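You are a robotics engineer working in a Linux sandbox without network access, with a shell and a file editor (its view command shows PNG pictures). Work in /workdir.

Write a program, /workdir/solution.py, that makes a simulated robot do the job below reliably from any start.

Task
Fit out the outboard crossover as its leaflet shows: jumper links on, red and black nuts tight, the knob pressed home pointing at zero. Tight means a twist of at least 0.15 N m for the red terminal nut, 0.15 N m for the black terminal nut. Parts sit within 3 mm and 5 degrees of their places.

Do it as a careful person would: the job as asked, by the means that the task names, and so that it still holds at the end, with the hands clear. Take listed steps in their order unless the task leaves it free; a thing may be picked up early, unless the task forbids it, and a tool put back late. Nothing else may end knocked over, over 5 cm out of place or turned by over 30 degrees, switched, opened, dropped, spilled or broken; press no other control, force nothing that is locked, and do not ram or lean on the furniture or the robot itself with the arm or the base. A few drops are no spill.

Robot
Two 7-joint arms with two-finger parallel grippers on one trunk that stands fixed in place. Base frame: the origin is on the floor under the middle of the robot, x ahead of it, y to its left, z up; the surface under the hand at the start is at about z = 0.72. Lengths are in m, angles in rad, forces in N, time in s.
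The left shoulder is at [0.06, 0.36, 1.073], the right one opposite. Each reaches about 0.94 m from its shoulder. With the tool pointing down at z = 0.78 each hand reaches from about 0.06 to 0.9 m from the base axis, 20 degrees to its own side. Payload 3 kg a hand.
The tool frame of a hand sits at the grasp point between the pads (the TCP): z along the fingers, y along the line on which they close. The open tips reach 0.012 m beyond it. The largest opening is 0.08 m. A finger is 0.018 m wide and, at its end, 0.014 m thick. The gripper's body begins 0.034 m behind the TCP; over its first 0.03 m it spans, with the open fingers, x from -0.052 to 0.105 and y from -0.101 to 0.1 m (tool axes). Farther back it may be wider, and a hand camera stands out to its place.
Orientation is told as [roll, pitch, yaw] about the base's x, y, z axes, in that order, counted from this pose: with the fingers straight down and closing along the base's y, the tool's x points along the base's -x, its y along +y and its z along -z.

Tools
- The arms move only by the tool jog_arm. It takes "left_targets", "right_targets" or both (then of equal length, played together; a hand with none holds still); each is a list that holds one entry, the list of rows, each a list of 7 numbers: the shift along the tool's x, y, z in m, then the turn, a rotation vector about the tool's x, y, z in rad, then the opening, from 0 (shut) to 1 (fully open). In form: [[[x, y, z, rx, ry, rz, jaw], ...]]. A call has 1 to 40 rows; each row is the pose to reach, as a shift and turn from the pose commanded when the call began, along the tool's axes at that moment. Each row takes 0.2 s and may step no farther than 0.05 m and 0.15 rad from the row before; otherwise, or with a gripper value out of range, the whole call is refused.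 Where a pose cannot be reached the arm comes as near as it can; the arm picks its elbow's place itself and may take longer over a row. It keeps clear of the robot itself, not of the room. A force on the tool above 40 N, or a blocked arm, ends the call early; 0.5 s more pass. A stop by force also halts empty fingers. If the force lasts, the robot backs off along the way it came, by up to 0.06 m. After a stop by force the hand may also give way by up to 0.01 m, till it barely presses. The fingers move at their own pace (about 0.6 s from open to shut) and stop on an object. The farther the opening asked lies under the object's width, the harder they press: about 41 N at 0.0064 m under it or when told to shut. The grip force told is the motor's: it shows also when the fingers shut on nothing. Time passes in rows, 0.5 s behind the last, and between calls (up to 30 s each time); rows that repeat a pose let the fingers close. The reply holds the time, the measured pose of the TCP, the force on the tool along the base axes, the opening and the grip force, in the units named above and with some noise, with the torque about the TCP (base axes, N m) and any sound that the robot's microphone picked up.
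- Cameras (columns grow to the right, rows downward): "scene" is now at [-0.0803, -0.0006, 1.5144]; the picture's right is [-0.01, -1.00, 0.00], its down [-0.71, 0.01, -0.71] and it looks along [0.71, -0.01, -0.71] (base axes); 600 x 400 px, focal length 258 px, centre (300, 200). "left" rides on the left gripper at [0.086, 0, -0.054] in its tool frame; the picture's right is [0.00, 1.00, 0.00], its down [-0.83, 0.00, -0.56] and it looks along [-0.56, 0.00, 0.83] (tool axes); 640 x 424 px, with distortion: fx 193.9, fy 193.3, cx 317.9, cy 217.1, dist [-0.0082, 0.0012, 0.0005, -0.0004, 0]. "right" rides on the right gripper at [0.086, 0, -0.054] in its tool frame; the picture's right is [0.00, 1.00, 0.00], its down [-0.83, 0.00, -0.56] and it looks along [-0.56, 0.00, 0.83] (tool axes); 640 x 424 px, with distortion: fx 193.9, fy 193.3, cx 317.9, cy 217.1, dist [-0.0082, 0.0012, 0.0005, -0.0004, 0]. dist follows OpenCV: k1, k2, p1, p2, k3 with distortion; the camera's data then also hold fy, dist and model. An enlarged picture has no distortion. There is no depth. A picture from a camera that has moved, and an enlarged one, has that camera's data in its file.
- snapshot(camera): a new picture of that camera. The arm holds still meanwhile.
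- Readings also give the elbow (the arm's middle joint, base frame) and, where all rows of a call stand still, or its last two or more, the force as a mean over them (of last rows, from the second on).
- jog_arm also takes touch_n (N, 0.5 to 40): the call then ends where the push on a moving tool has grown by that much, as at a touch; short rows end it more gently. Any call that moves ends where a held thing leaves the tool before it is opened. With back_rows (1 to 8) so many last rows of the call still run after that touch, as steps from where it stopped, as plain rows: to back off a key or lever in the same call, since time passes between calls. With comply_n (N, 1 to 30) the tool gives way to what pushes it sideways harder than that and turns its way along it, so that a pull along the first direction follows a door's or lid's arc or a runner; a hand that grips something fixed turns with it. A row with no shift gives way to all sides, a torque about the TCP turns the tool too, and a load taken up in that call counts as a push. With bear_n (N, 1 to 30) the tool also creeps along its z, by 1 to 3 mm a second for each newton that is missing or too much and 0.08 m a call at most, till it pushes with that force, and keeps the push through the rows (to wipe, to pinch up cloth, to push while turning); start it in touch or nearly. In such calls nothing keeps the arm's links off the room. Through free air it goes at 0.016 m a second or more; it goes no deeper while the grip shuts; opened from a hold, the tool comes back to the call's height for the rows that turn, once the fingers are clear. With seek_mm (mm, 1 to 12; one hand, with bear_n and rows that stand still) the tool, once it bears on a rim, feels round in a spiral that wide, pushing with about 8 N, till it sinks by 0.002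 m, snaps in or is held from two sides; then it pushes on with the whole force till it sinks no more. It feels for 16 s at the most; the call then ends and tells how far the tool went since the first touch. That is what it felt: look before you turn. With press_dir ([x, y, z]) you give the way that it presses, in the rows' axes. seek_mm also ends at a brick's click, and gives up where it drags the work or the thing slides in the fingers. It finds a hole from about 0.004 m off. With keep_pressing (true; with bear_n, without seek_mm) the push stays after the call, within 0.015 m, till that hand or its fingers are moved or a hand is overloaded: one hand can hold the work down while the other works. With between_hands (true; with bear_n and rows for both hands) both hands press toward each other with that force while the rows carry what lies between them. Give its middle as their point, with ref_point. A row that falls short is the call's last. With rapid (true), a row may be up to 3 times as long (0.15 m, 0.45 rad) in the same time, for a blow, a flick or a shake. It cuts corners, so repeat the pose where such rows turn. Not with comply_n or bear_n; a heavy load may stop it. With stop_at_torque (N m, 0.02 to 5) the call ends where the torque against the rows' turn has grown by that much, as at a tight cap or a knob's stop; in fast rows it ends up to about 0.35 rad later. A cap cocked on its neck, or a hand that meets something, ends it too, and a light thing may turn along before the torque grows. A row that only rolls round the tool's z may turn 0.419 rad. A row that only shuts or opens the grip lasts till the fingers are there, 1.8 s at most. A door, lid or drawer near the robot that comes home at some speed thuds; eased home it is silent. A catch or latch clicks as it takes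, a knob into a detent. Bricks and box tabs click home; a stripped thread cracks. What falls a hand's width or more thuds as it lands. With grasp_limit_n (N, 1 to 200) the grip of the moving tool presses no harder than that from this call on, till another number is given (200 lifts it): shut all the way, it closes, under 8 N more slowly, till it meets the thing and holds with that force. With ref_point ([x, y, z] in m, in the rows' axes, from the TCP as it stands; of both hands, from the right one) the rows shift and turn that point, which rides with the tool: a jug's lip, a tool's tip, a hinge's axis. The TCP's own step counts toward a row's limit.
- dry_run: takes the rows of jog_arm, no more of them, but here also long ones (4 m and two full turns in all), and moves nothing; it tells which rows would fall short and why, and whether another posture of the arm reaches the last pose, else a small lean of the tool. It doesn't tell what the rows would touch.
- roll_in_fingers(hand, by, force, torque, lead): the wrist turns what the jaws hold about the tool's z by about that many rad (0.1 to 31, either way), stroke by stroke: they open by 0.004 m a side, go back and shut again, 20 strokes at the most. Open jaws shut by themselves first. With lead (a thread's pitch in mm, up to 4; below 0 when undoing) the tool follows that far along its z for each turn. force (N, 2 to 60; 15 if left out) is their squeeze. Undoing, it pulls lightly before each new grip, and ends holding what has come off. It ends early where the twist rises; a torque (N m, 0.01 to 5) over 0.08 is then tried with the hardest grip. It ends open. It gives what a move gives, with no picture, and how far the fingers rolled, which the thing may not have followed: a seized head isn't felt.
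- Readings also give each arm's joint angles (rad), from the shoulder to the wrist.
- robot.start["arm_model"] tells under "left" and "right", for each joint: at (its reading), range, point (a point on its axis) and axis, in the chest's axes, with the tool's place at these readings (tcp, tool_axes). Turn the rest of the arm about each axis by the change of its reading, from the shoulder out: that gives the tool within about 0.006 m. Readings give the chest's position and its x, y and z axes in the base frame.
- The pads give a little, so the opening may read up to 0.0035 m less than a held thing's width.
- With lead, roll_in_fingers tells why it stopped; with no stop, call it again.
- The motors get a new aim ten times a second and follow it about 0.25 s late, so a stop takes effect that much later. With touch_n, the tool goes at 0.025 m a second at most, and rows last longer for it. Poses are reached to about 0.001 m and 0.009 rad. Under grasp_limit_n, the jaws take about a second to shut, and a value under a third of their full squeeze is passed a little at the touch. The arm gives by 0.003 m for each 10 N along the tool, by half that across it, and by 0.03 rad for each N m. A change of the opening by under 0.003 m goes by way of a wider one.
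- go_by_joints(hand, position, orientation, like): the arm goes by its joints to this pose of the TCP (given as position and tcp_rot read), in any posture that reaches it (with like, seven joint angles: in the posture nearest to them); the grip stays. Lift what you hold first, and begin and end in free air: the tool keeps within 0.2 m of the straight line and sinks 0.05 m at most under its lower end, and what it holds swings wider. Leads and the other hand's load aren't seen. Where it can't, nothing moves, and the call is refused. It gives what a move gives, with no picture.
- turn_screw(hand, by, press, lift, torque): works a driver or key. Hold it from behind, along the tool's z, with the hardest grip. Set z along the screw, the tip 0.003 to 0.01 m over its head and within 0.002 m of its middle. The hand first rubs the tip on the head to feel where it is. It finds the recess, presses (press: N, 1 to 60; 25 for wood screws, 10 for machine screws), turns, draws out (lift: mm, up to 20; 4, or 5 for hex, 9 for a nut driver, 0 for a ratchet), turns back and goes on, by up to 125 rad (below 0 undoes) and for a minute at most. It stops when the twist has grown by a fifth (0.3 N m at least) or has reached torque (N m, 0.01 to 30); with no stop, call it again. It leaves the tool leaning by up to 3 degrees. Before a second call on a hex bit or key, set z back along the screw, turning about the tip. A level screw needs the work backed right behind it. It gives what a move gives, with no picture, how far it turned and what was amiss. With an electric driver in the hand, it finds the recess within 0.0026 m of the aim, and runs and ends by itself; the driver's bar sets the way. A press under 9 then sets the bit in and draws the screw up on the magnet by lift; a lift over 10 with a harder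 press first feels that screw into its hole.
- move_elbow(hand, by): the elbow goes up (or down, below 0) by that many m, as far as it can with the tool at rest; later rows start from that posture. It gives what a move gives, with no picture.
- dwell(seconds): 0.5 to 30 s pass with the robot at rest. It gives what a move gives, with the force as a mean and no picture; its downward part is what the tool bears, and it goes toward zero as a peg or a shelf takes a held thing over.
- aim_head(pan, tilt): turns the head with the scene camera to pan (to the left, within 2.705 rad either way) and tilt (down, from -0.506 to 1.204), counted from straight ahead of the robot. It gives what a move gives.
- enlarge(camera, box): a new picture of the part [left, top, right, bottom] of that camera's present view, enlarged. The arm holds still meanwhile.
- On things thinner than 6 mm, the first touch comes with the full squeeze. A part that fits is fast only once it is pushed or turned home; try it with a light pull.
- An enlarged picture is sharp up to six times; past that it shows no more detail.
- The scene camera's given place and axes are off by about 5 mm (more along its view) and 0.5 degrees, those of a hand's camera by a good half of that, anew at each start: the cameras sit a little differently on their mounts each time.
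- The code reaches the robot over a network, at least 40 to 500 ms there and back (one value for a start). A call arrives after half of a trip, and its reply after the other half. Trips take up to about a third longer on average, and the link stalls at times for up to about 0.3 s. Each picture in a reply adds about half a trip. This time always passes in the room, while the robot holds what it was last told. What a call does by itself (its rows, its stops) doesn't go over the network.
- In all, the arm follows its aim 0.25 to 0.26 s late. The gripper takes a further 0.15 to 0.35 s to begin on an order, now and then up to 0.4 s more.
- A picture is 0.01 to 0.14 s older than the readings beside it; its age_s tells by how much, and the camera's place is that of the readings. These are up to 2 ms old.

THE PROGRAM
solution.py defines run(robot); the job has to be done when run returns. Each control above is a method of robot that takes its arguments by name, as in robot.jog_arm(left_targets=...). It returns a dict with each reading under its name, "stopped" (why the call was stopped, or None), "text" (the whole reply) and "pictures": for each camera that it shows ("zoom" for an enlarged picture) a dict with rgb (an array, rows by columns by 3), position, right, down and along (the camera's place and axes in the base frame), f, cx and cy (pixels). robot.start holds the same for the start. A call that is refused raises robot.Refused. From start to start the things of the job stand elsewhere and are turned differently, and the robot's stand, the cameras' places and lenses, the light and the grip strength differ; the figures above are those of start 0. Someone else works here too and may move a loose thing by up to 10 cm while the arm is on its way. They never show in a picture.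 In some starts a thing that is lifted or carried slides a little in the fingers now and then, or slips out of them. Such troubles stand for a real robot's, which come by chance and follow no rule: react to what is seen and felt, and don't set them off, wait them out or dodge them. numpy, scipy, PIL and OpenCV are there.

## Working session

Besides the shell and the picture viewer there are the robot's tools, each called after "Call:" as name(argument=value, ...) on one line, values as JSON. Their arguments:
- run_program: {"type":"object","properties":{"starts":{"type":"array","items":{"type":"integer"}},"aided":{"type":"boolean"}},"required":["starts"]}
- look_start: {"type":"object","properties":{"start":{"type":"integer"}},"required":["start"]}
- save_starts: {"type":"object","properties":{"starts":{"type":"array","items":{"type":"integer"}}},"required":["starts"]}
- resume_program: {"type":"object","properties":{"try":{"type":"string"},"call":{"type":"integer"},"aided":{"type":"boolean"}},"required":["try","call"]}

Start 0 reads:
time: 0.0
left_position: [0.5123, 0.2593, 1.0381]
left_tcp_rot: [0.0, 0.0, 0.0]
left_contact_force: [0.1, -0.1, 0.3]
left_ft_torque: [0.0, -0.03, 0.0]
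left_finger_gap: 0.08
left_grasp_force: 0.1
left_joint angles: [0.112, -0.215, 0.105, 2.398, 0.028, 0.956, 0.197]
left_elbow: [0.0736, 0.3503, 1.3991]
right_position: [0.6331, -0.2145, 1.0262]
right_tcp_rot: [0.0, 0.0, -0.002]
right_contact_force: [0.7, 0.5, -0.1]
right_ft_torque: [0.02, -0.03, -0.02]
right_finger_gap: 0.08
right_grasp_force: 0.1
right_joint angles: [0.175, 0.173, 0.079, 1.967, -0.016, 1.002, 0.26]
right_elbow: [0.1915, -0.3298, 1.3716]
chest position: [0.0, 0.0001, 1.073]
chest axes: [[1.0, -0.0004, 0.0], [0.0004, 1.0, 0.0], [0.0, 0.0, 1.0]]
head pan, tilt: [-0.007, 0.787]
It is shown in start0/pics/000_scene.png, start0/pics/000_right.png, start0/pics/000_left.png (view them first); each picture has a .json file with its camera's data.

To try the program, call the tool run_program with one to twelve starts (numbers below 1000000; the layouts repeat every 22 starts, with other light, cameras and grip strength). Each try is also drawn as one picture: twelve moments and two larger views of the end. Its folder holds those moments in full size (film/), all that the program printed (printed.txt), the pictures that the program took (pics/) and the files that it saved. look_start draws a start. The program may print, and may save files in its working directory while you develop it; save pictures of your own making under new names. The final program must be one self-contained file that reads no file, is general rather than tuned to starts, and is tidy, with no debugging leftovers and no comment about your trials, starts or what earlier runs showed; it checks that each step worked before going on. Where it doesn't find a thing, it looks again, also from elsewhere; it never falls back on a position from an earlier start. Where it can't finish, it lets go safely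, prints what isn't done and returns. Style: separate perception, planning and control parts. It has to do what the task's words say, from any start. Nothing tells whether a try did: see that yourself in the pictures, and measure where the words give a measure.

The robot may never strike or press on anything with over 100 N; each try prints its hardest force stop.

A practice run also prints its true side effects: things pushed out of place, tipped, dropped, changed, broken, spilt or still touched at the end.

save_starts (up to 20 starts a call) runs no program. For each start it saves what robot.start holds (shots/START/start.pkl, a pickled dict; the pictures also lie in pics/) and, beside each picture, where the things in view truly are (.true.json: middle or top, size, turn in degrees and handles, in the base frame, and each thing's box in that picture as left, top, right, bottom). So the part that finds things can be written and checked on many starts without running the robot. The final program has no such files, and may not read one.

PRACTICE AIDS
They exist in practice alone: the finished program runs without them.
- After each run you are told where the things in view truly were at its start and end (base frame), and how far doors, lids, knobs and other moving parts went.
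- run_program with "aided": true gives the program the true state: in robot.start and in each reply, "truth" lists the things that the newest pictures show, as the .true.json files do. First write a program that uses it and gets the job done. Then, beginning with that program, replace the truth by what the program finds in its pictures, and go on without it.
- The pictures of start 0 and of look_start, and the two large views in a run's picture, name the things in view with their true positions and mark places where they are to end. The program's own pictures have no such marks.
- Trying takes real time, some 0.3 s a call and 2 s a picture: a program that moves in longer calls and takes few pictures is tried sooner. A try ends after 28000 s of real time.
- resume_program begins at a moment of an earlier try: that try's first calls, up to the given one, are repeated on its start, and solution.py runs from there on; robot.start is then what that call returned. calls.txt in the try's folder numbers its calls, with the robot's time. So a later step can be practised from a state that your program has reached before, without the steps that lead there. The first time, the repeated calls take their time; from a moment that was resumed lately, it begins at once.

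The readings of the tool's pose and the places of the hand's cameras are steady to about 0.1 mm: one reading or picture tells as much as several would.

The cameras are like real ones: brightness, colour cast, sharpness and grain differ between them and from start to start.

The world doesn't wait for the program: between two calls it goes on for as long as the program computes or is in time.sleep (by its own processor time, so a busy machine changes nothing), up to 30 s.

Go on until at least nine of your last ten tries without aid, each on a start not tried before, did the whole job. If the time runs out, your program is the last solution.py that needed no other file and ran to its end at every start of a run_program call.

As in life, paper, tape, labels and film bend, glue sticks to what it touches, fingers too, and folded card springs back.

```bash
cd /workdir; ls -laR . | head -50; cat start0/pics/*.json; nproc; free -g; python3 --version
```

```text
.:
total 16
drwxr-xr-x  4 agent agent 4096 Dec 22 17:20 .
drwxr-xr-x 22 root  root  4096 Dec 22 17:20 ..
drwxr-xr-x  2 agent agent 4096 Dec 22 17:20 pics
drwxr-xr-x  3 agent agent 4096 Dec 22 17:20 start0

./pics:
total 8
drwxr-xr-x 2 agent agent 4096 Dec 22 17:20 .
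drwxr-xr-x 4 agent agent 4096 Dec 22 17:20 ..

./start0:
total 12
drwxr-xr-x 3 agent agent 4096 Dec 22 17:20 .
drwxr-xr-x 4 agent agent 4096 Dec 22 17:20 ..
drwxr-xr-x 2 agent agent 4096 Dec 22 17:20 pics

./start0/pics:
total 984
drwxr-xr-x 2 agent agent   4096 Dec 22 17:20 .
drwxr-xr-x 3 agent agent   4096 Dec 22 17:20 ..
-rw-r--r-- 1 agent agent    274 Jan  1  1970 000_left.json
-rw-r--r-- 1 agent agent 321923 Jan  1  1970 000_left.png
-rw-r--r-- 1 agent agent    273 Jan  1  1970 000_right.json
-rw-r--r-- 1 agent agent 342366 Jan  1  1970 000_right.png
-rw-r--r-- 1 agent agent    198 Jan  1  1970 000_scene.json
-rw-r--r-- 1 agent agent 317628 Jan  1  1970 000_scene.png
{"position": [0.4263, 0.2601, 1.092], "right": [0.0013, 1.0, 0.0006], "down": [0.8282, -0.0014, 0.5605], "along": [0.5605, -0.0002, -0.8283], "f": 193.9, "cx": 317.9, "cy": 217.1, "fy": 193.3, "dist": [-0.0082, 0.0012, 0.0005, -0.0004, 0], "model": "radial", "age_s": 0.046}{"position": [0.5463, -0.2141, 1.081], "right": [0.0014, 1.0, 0.0008], "down": [0.828, -0.0016, 0.5608], "along": [0.5608, -0.0002, -0.828], "f": 193.9, "cx": 317.9, "cy": 217.1, "fy": 193.3, "dist": [-0.0082, 0.0012, 0.0005, -0.0004, 0], "model": "radial", "age_s": 0.038}{"position": [-0.0803, -0.0006, 1.5144], "right": [-0.0079, -1.0, 0.0], "down": [-0.7083, 0.0056, -0.7059], "along": [0.7059, -0.0056, -0.7083], "f": 258.2, "cx": 300.0, "cy": 200.0, "age_s": 0.028}2
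               total        used        free      shared  buff/cache   available
Mem:               3           0           3           0           0           3
Swap:              0           0           0
Python 3.13.15
```

View /workdir/start0/pics/000_scene.png

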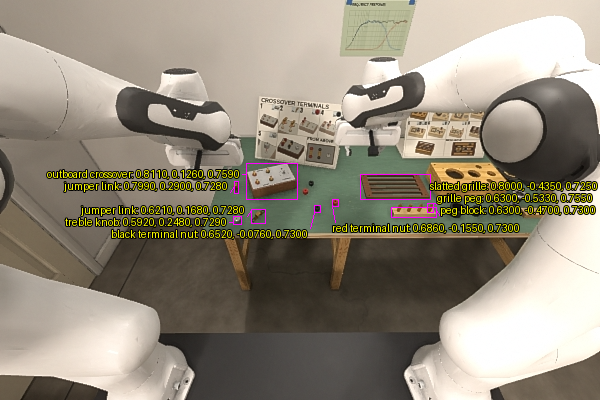

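View /workdir/start0/pics/000_right.png

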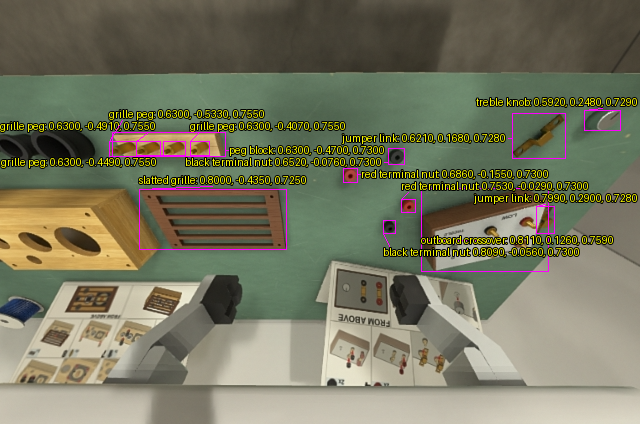

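View /workdir/start0/pics/000_left.png

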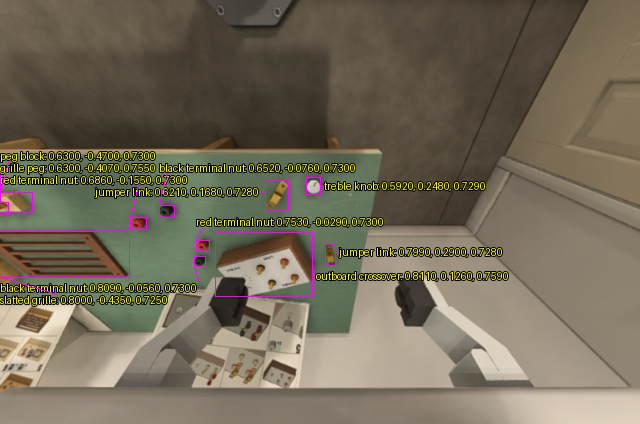

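Call:
save_starts(starts=[0,1,2,3,4,5,6,7,8,9,10,11,12,13,14,15,16,17,18,19])

```text
shots/0: start.pkl, pics/000_scene.true.json, pics/000_right.true.json, pics/000_left.true.json
shots/1: start.pkl, pics/000_scene.true.json, pics/000_right.true.json, pics/000_left.true.json
shots/2: start.pkl, pics/000_scene.true.json, pics/000_right.true.json, pics/000_left.true.json
shots/3: start.pkl, pics/000_scene.true.json, pics/000_right.true.json, pics/000_left.true.json
shots/4: start.pkl, pics/000_scene.true.json, pics/000_right.true.json, pics/000_left.true.json
shots/5: start.pkl, pics/000_scene.true.json, pics/000_right.true.json, pics/000_left.true.json
shots/6: start.pkl, pics/000_scene.true.json, pics/000_right.true.json, pics/000_left.true.json
shots/7: start.pkl, pics/000_scene.true.json, pics/000_right.true.json, pics/000_left.true.json
shots/8: start.pkl, pics/000_scene.true.json, pics/000_right.true.json, pics/000_left.true.json
shots/9: start.pkl, pics/000_scene.true.json, pics/000_right.true.json, pics/000_left.true.json
shots/10: start.pkl, pics/000_scene.true.json, pics/000_right.true.json, pics/000_left.true.json
shots/11: start.pkl, pics/000_scene.true.json, pics/000_right.true.json, pics/000_left.true.json
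shots/12: start.pkl, pics/000_scene.true.json, pics/000_right.true.json, pics/000_left.true.json
shots/13: start.pkl, pics/000_scene.true.json, pics/000_right.true.json, pics/000_left.true.json
shots/14: start.pkl, pics/000_scene.true.json, pics/000_right.true.json, pics/000_left.true.json
shots/15: start.pkl, pics/000_scene.true.json, pics/000_right.true.json, pics/000_left.true.json
shots/16: start.pkl, pics/000_scene.true.json, pics/000_right.true.json, pics/000_left.true.json
shots/17: start.pkl, pics/000_scene.true.json, pics/000_right.true.json, pics/000_left.true.json
shots/18: start.pkl, pics/000_scene.true.json, pics/000_right.true.json, pics/000_left.true.json
shots/19: start.pkl, pics/000_scene.true.json, pics/000_right.true.json, pics/000_left.true.json
```

```bash
cd /workdir; cat > solution.py <<'EOF'
import numpy as np, pickle
def run(robot):
    s = robot.start
    print({k:(v if k not in('pictures',) else list(v)) for k,v in s.items()})
    r = robot.enlarge(camera="scene", box=[245, 85, 350, 175])
    print(r['text'])
    print({k:v for k,v in r['pictures']['zoom'].items() if k!='rgb'}, r['pictures']['zoom']['rgb'].shape)
    r = robot.enlarge(camera="scene", box=[225, 155, 345, 235])
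    r = robot.enlarge(camera="left", box=[200, 215, 340, 310])
    r = robot.enlarge(camera="left", box=[250, 160, 340, 220])
    r = robot.enlarge(camera="left", box=[150, 280, 320, 400])
    r = robot.enlarge(camera="right", box=[500, 95, 630, 175])
    print([m for m in dir(robot) if not m.startswith('_')])
EOF
```

```text
(no output)
```

Call:
run_program(starts=[0], aided=true)

```text
start 0: the program ran to its end; ended at 4 s after 6 calls; force stops 0; side effects: none; picture: runs/002_start0/film.png
truly, at the start (base frame, m): outboard crossover middle [0.811, 0.126, 0.759], turned -70.0 degrees; jumper link middle [0.621, 0.168, 0.728], turned -125.0 degrees; jumper link middle [0.799, 0.29, 0.728], turned 100.0 degrees; red terminal nut middle [0.686, -0.155, 0.73], turned 112.0 degrees; red terminal nut middle [0.753, -0.029, 0.73], turned 115.0 degrees; black terminal nut middle [0.809, -0.056, 0.73], turned -109.0 degrees; black terminal nut middle [0.652, -0.076, 0.73], turned 40.0 degrees; treble knob middle [0.592, 0.248, 0.729], turned 66.0 degrees; grille peg middle [0.63, -0.407, 0.755], turned -90.0 degrees; grille peg middle [0.63, -0.449, 0.755], turned -90.0 degrees; grille peg middle [0.63, -0.491, 0.755], turned -90.0 degrees; peg block middle [0.63, -0.47, 0.73], turned -90.0 degrees; slatted grille middle [0.8, -0.435, 0.725], turned -90.0 degrees; grille peg middle [0.63, -0.533, 0.755], turned -90.0 degrees
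truly, at the end (base frame, m): outboard crossover middle [0.811, 0.126, 0.759], turned -70.0 degrees; jumper link middle [0.621, 0.168, 0.728], turned -125.0 degrees; jumper link middle [0.799, 0.29, 0.728], turned 100.0 degrees; red terminal nut middle [0.686, -0.155, 0.73], turned 112.0 degrees; red terminal nut middle [0.753, -0.029, 0.73], turned 115.0 degrees; black terminal nut middle [0.809, -0.056, 0.73], turned -109.0 degrees; black terminal nut middle [0.652, -0.076, 0.73], turned 40.0 degrees; treble knob middle [0.592, 0.248, 0.729], turned 66.0 degrees; grille peg middle [0.63, -0.407, 0.755], turned -90.0 degrees; grille peg middle [0.63, -0.449, 0.755], turned -90.0 degrees; grille peg middle [0.63, -0.491, 0.755], turned -90.0 degrees; peg block middle [0.63, -0.47, 0.73], turned -90.0 degrees; slatted grille middle [0.8, -0.435, 0.725], turned -90.0 degrees; grille peg middle [0.63, -0.533, 0.755], turned -90.0 degrees
1]}, {'name': 'grille peg', 'centre': [0.63, -0.491, 0.755], 'size': [0.014, 0.014, 0.051], 'yaw': -90.0, 'tilt': 0, 'foot_top_z': [0.73, 0.781]}, {'name': 'peg block', 'centre': [0.63, -0.47, 0.73], 'size': [0.17, 0.036, 0.02], 'yaw': -90.0, 'tilt': 0, 'foot_top_z': [0.72, 0.74]}, {'name': 'slatted grille', 'centre': [0.8, -0.435, 0.725], 'size': [0.28, 0.16, 0.01], 'yaw': -90.0, 'tilt': 0, 'foot_top_z': [0.72, 0.73]}, {'name': 'grille peg', 'centre': [0.63, -0.533, 0.755], 'size': [0.014, 0.014, 0.051], 'yaw': -90.0, 'tilt': 0, 'foot_top_z': [0.73, 0.781]}], 'pictures': ['scene', 'right', 'left'], 'arm_model': {'left': {'at': [0.11118, -0.21433, 0.10472, 2.39843, 0.02723, 0.95644, 0.1974], 'range': [[-2.86234, 2.86234], [-1.72788, 1.72788], [-2.86234, 2.86234], [0.10472, 3.03687], [-2.86234, 2.86234], [-0.57596, 3.12414], [-3.64774,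 2.07694]], 'point': [[0.06, 0.36, 0.0], [0.06, 0.36, 0.0], [-0.0068, 0.3675, 0.3088], [0.072, 0.35, 0.3262], [0.4258, 0.2768, 0.1723], [0.4258, 0.2768, 0.1723], [0.5121, 0.2595, 0.0652]], 'axis': [[0.0, 0.0, -1.0], [0.1109, 0.9938, 0.0], [0.2113, -0.0236, -0.9771], [0.2118, 0.9771, 0.0222], [-0.8012, 0.1606, 0.5764], [0.1965, 0.9805, 0.0], [0.0001, 0.0, 1.0]], 'slides': [False, False, False, False, False, False, False], 'tcp': [0.5121, 0.2595, -0.0348], 'tool_axes': [[-1.0, 0.0003, 0.0001], [0.0003, 1.0, 0.0], [-0.0001, 0.0, -1.0]]}, 'right': {'at': [0.17471, 0.17209, 0.07837, 1.96751, -0.01588, 1.00252, 0.26093], 'range': [[-2.86234, 2.86234], [-1.72788, 1.72788], [-2.86234, 2.86234], [0.10472, 3.03687], [-2.86234, 2.86234], [-0.57596, 3.12414], [-3.64774, 2.07694]], 'point': [[0.06, -0.36, 0.0], [0.06, -0.36, 0.0], [0.1133, -0.3506, 0.3113], [0.1919, -0.3302, 0.2973], [0.5479, -0.2367, 0.1602], [0.5479, -0.2367, 0.1602], [0.633, -0.214, 0.0532]], 'axis': [[0.0, 0.0, 1.0], [-0.1738, 0.9848, 0.0], [0.1686, 0.0298, 0.9852], [-0.2492, 0.9684, 0.0134], [0.8145, 0.217, -0.538], [-0.2574, 0.9663, 0.0], [0.0001, 0.0001, -1.0]], 'slides': [False, False, False, False, False, False, False], 'tcp': [0.633, -0.214, -0.0468], 'tool_axes': [[-1.0, 0.0005, -0.0001], [0.0005, 1.0, 0.0001], [0.0001, 0.0001, -1.0]]}}}
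4.44 times; it has an f, cx and cy of its own
{'position': array([-8.0300e-02, -7.0000e-04,  1.5144e+00]), 'right': array([-0.0074, -1.    ,  0.    ]), 'down': array([-0.7083,  0.0053, -0.7059]), 'along': array([ 0.7059, -0.0053, -0.7083]), 'f': 1147.4, 'cx': 311.1, 'cy': 511.1, 'age_s': 0.03} (400, 600, 3)
['Refused', 'start']
```

```bash
cd /workdir; ls -R runs/002_start0; cat runs/002_start0/printed.txt | head -c 5000; cat shots/0/pics/000_scene.true.json
```

```text
runs/002_start0:
calls.txt
film
film.png
pics
printed.txt
solution.py

runs/002_start0/film:
00_0s.png
01_0s.png
02_0s.png
03_0s.png
04_0s.png
05_0s.png
06_4s.png
07_4s.png
08_4s.png
09_4s.png
10_4s.png
11_4s.png

runs/002_start0/pics:
000_left.json
000_left.png
000_right.json
000_right.png
000_scene.json
000_scene.png
001_zoom.json
001_zoom.png
002_zoom.json
002_zoom.png
003_zoom.json
003_zoom.png
004_zoom.json
004_zoom.png
005_zoom.json
005_zoom.png
006_zoom.json
006_zoom.png
{'stopped': None, 'text': 'time: 0.0\nleft_position: [0.5123, 0.2593, 1.0381]\nleft_tcp_rot: [0.0, 0.0, 0.0]\nleft_contact_force: [0.1, -0.1, 0.3]\nleft_ft_torque: [0.0, -0.03, 0.0]\nleft_finger_gap: 0.08\nleft_grasp_force: 0.1\nleft_joint angles: [0.112, -0.215, 0.105, 2.398, 0.028, 0.956, 0.197]\nleft_elbow: [0.0736, 0.3503, 1.3991]\nright_position: [0.6331, -0.2145, 1.0262]\nright_tcp_rot: [0.0, 0.0, -0.002]\nright_contact_force: [0.7, 0.5, -0.1]\nright_ft_torque: [0.02, -0.03, -0.02]\nright_finger_gap: 0.08\nright_grasp_force: 0.1\nright_joint angles: [0.175, 0.173, 0.079, 1.967, -0.016, 1.002, 0.26]\nright_elbow: [0.1915, -0.3298, 1.3716]\nchest position: [0.0, 0.0001, 1.073]\nchest axes: [[1.0, -0.0004, 0.0], [0.0004, 1.0, 0.0], [0.0, 0.0, 1.0]]\nhead pan, tilt: [-0.007, 0.787]', 'time': 0.0, 'left_position': [0.5123, 0.2593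, 1.0381], 'left_tcp_rot': [0.0, 0.0, 0.0], 'left_contact_force': [0.1, -0.1, 0.3], 'left_ft_torque': [0.0, -0.03, 0.0], 'left_finger_gap': 0.08, 'left_grasp_force': 0.1, 'left_joint angles': [0.112, -0.215, 0.105, 2.398, 0.028, 0.956, 0.197], 'left_elbow': [0.0736, 0.3503, 1.3991], 'right_position': [0.6331, -0.2145, 1.0262], 'right_tcp_rot': [0.0, 0.0, -0.002], 'right_contact_force': [0.7, 0.5, -0.1], 'right_ft_torque': [0.02, -0.03, -0.02], 'right_finger_gap': 0.08, 'right_grasp_force': 0.1, 'right_joint angles': [0.175, 0.173, 0.079, 1.967, -0.016, 1.002, 0.26], 'right_elbow': [0.1915, -0.3298, 1.3716], 'chest position': [0.0, 0.0001, 1.073], 'chest axes': [[1.0, -0.0004, 0.0], [0.0004, 1.0, 0.0], [0.0, 0.0, 1.0]], 'head pan, tilt': [-0.007, 0.787], 'truth': [{'name': 'outboard crossover', 'centre': [0.811, 0.126, 0.759], 'size': [0.2, 0.132, 0.079], 'yaw': -70.0, 'tilt': 0, 'foot_top_z': [0.72, 0.799]}, {'name': 'jumper link', 'centre': [0.621, 0.168, 0.728], 'size': [0.016, 0.076, 0.016], 'yaw': -125.0, 'tilt': 0, 'foot_top_z': [0.72, 0.736]}, {'name': 'jumper link', 'centre': [0.799, 0.29, 0.728], 'size': [0.016, 0.076, 0.016], 'yaw': 100.0, 'tilt': 0, 'foot_top_z': [0.72, 0.736]}, {'name': 'red terminal nut', 'centre': [0.686, -0.155, 0.73], 'size': [0.024, 0.024, 0.02], 'yaw': 112.0, 'tilt': 0, 'foot_top_z': [0.72, 0.74]}, {'name': 'red terminal nut', 'centre': [0.753, -0.029, 0.73], 'size': [0.024, 0.024, 0.02], 'yaw': 115.0, 'tilt': 0, 'foot_top_z': [0.72, 0.74]}, {'name': 'black terminal nut', 'centre': [0.809, -0.056, 0.73], 'size': [0.024, 0.024, 0.02], 'yaw': -109.0, 'tilt': 0, 'foot_top_z': [0.72, 0.74]}, {'name': 'black terminal nut', 'centre': [0.652, -0.076, 0.73], 'size': [0.024, 0.024, 0.02], 'yaw': 40.0, 'tilt': 0, 'foot_top_z': [0.72, 0.74]}, {'name':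 'treble knob', 'centre': [0.592, 0.248, 0.729], 'size': [0.028, 0.028, 0.019], 'yaw': 66.0, 'tilt': 0, 'foot_top_z': [0.72, 0.739]}, {'name': 'grille peg', 'centre': [0.63, -0.407, 0.755], 'size': [0.014, 0.014, 0.051], 'yaw': -90.0, 'tilt': 0, 'foot_top_z': [0.73, 0.781]}, {'name': 'grille peg', 'centre': [0.63, -0.449, 0.755], 'size': [0.014, 0.014, 0.051], 'yaw': -90.0, 'tilt': 0, 'foot_top_z': [0.73, 0.781]}, {'name': 'grille peg', 'centre': [0.63, -0.491, 0.755], 'size': [0.014, 0.014, 0.051], 'yaw': -90.0, 'tilt': 0, 'foot_top_z': [0.73, 0.781]}, {'name': 'peg block', 'centre': [0.63, -0.47, 0.73], 'size': [0.17, 0.036, 0.02], 'yaw': -90.0, 'tilt': 0, 'foot_top_z': [0.72, 0.74]}, {'name': 'slatted grille', 'centre': [0.8, -0.435, 0.725], 'size': [0.28, 0.16, 0.01], 'yaw': -90.0, 'tilt': 0, 'foot_top_z': [0.72, 0.73]}, {'name': 'grille peg', 'centre': [0.63, -0.533, 0.755], 'size': [0.014, 0.014, 0.051], 'yaw': -90.0, 'tilt': 0, 'foot_top_z': [0.73, 0.781]}], 'pictures': ['scene', 'right', 'left'], 'arm_model': {'left': {'at': [0.11118, -0.21433, 0.10472, 2.39843, 0.02723, 0.95644, 0.1974], 'range': [[-2.86234, 2.86234], [-1.72788, 1.72788], [-2.86234, 2.86234], [0.10472, 3.03687], [-2.86234, 2.86234], [-0.57596, 3.12414], [-3.64774, 2.07694]], 'point': [[0.06, 0.36, 0.0], [0.06, 0.36, 0.0], [-0.0068, 0.3675, 0.3088], [0.072, 0.35, 0.3262], [0.4258, 0.2768, 0.1723], [0.4258, 0.2768, 0.1723], [0.5121, 0.2595, 0.0652]], 'axis': [[0.0, 0.0, -1.0], [0.1109, 0.9938, 0.0], [0.2113, -0.0236, -0.9771], [0.2118, 0.9771, 0.0222], [-0.8012, 0.1606, 0.5764], [0.1965, 0.9805, 0.0], [0.0001, 0.0, 1.0]], 'slides': [False, False, False, False, False, False, False], 'tcp': [0.5121, 0.2595, -0.0348], 'tool_axes': [[-1.0, 0.0003, 0.0001], [0.0003, 1.0, 0.0], [-0.0001, 0.0, -1.0]]}, 'right':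 {'at': [0.17471, 0.17209, 0.07837, 1.96751, -0.01588, 1.00252, 0.26093], 'range': [[-2.86234, 2.86234], [-1.72788, 1.72788], [-2.86234, 2.86234], [0.10472, 3.03687], [-2.86234, 2.86234], [-0.57596, 3.12414], [-3.64774, 2.07694]], 'point': [[0.06, -0.36, 0.0], [0.06, -0.36, 0.0], [0.1133, -0.3506, 0.3113], [0.1919, -0.3302, 0.2973], [0.5479, -0.2367, 0.1602], [0.5479, -0.2367, 0.1602], [0.633, -0.214, 0.0532]], 'axis': [[0.0, 0.0, 1.0], [-0.1738, 0.9848, 0.0], [0.1686, 0.0298, 0.9852], [-0.2492, 0.9684, 0.0134], [0.8145, 0.217, -0.538], [-0{"time_s": 0.0, "things": [{"name": "outboard crossover", "centre": [0.811, 0.126, 0.759], "size": [0.2, 0.132, 0.079], "yaw": -70.0, "tilt": 0, "foot_top_z": [0.72, 0.799], "box": [246, 163, 297, 199]}, {"name": "jumper link", "centre": [0.621, 0.168, 0.728], "size": [0.016, 0.076, 0.016], "yaw": -125.0, "tilt": 0, "foot_top_z": [0.72, 0.736], "box": [251, 209, 265, 223]}, {"name": "jumper link", "centre": [0.799, 0.29, 0.728], "size": [0.016, 0.076, 0.016], "yaw": 100.0, "tilt": 0, "foot_top_z": [0.72, 0.736], "box": [234, 181, 238, 193]}, {"name": "red terminal nut", "centre": [0.686, -0.155, 0.73], "size": [0.024, 0.024, 0.02], "yaw": 112.0, "tilt": 0, "foot_top_z": [0.72, 0.74], "box": [332, 199, 338, 206]}, {"name": "red terminal nut", "centre": [0.753, -0.029, 0.73], "size": [0.024, 0.024, 0.02], "yaw": 115.0, "tilt": 0, "foot_top_z": [0.72, 0.74]}, {"name": "black terminal nut", "centre": [0.809, -0.056, 0.73], "size": [0.024, 0.024, 0.02], "yaw": -109.0, "tilt": 0, "foot_top_z": [0.72, 0.74]}, {"name": "black terminal nut", "centre": [0.652, -0.076, 0.73], "size": [0.024, 0.024, 0.02], "yaw": 40.0, "tilt": 0, "foot_top_z": [0.72, 0.74], "box": [314, 205, 320, 212]}, {"name": "treble knob", "centre": [0.592, 0.248, 0.729], "size":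 [0.028, 0.028, 0.019], "yaw": 66.0, "tilt": 0, "foot_top_z": [0.72, 0.739], "box": [233, 216, 241, 224]}, {"name": "grille peg", "centre": [0.63, -0.407, 0.755], "size": [0.014, 0.014, 0.051], "yaw": -90.0, "tilt": 0, "foot_top_z": [0.73, 0.781]}, {"name": "grille peg", "centre": [0.63, -0.449, 0.755], "size": [0.014, 0.014, 0.051], "yaw": -90.0, "tilt": 0, "foot_top_z": [0.73, 0.781]}, {"name": "grille peg", "centre": [0.63, -0.491, 0.755], "size": [0.014, 0.014, 0.051], "yaw": -90.0, "tilt": 0, "foot_top_z": [0.73, 0.781]}, {"name": "peg block", "centre": [0.63, -0.47, 0.73], "size": [0.17, 0.036, 0.02], "yaw": -90.0, "tilt": 0, "foot_top_z": [0.72, 0.74], "box": [391, 207, 436, 217]}, {"name": "slatted grille", "centre": [0.8, -0.435, 0.725], "size": [0.28, 0.16, 0.01], "yaw": -90.0, "tilt": 0, "foot_top_z": [0.72, 0.73], "box": [360, 174, 430, 199]}, {"name": "grille peg", "centre": [0.63, -0.533, 0.755], "size": [0.014, 0.014, 0.051], "yaw": -90.0, "tilt": 0, "foot_top_z": [0.73, 0.781], "box": [427, 203, 433, 212]}]}
```

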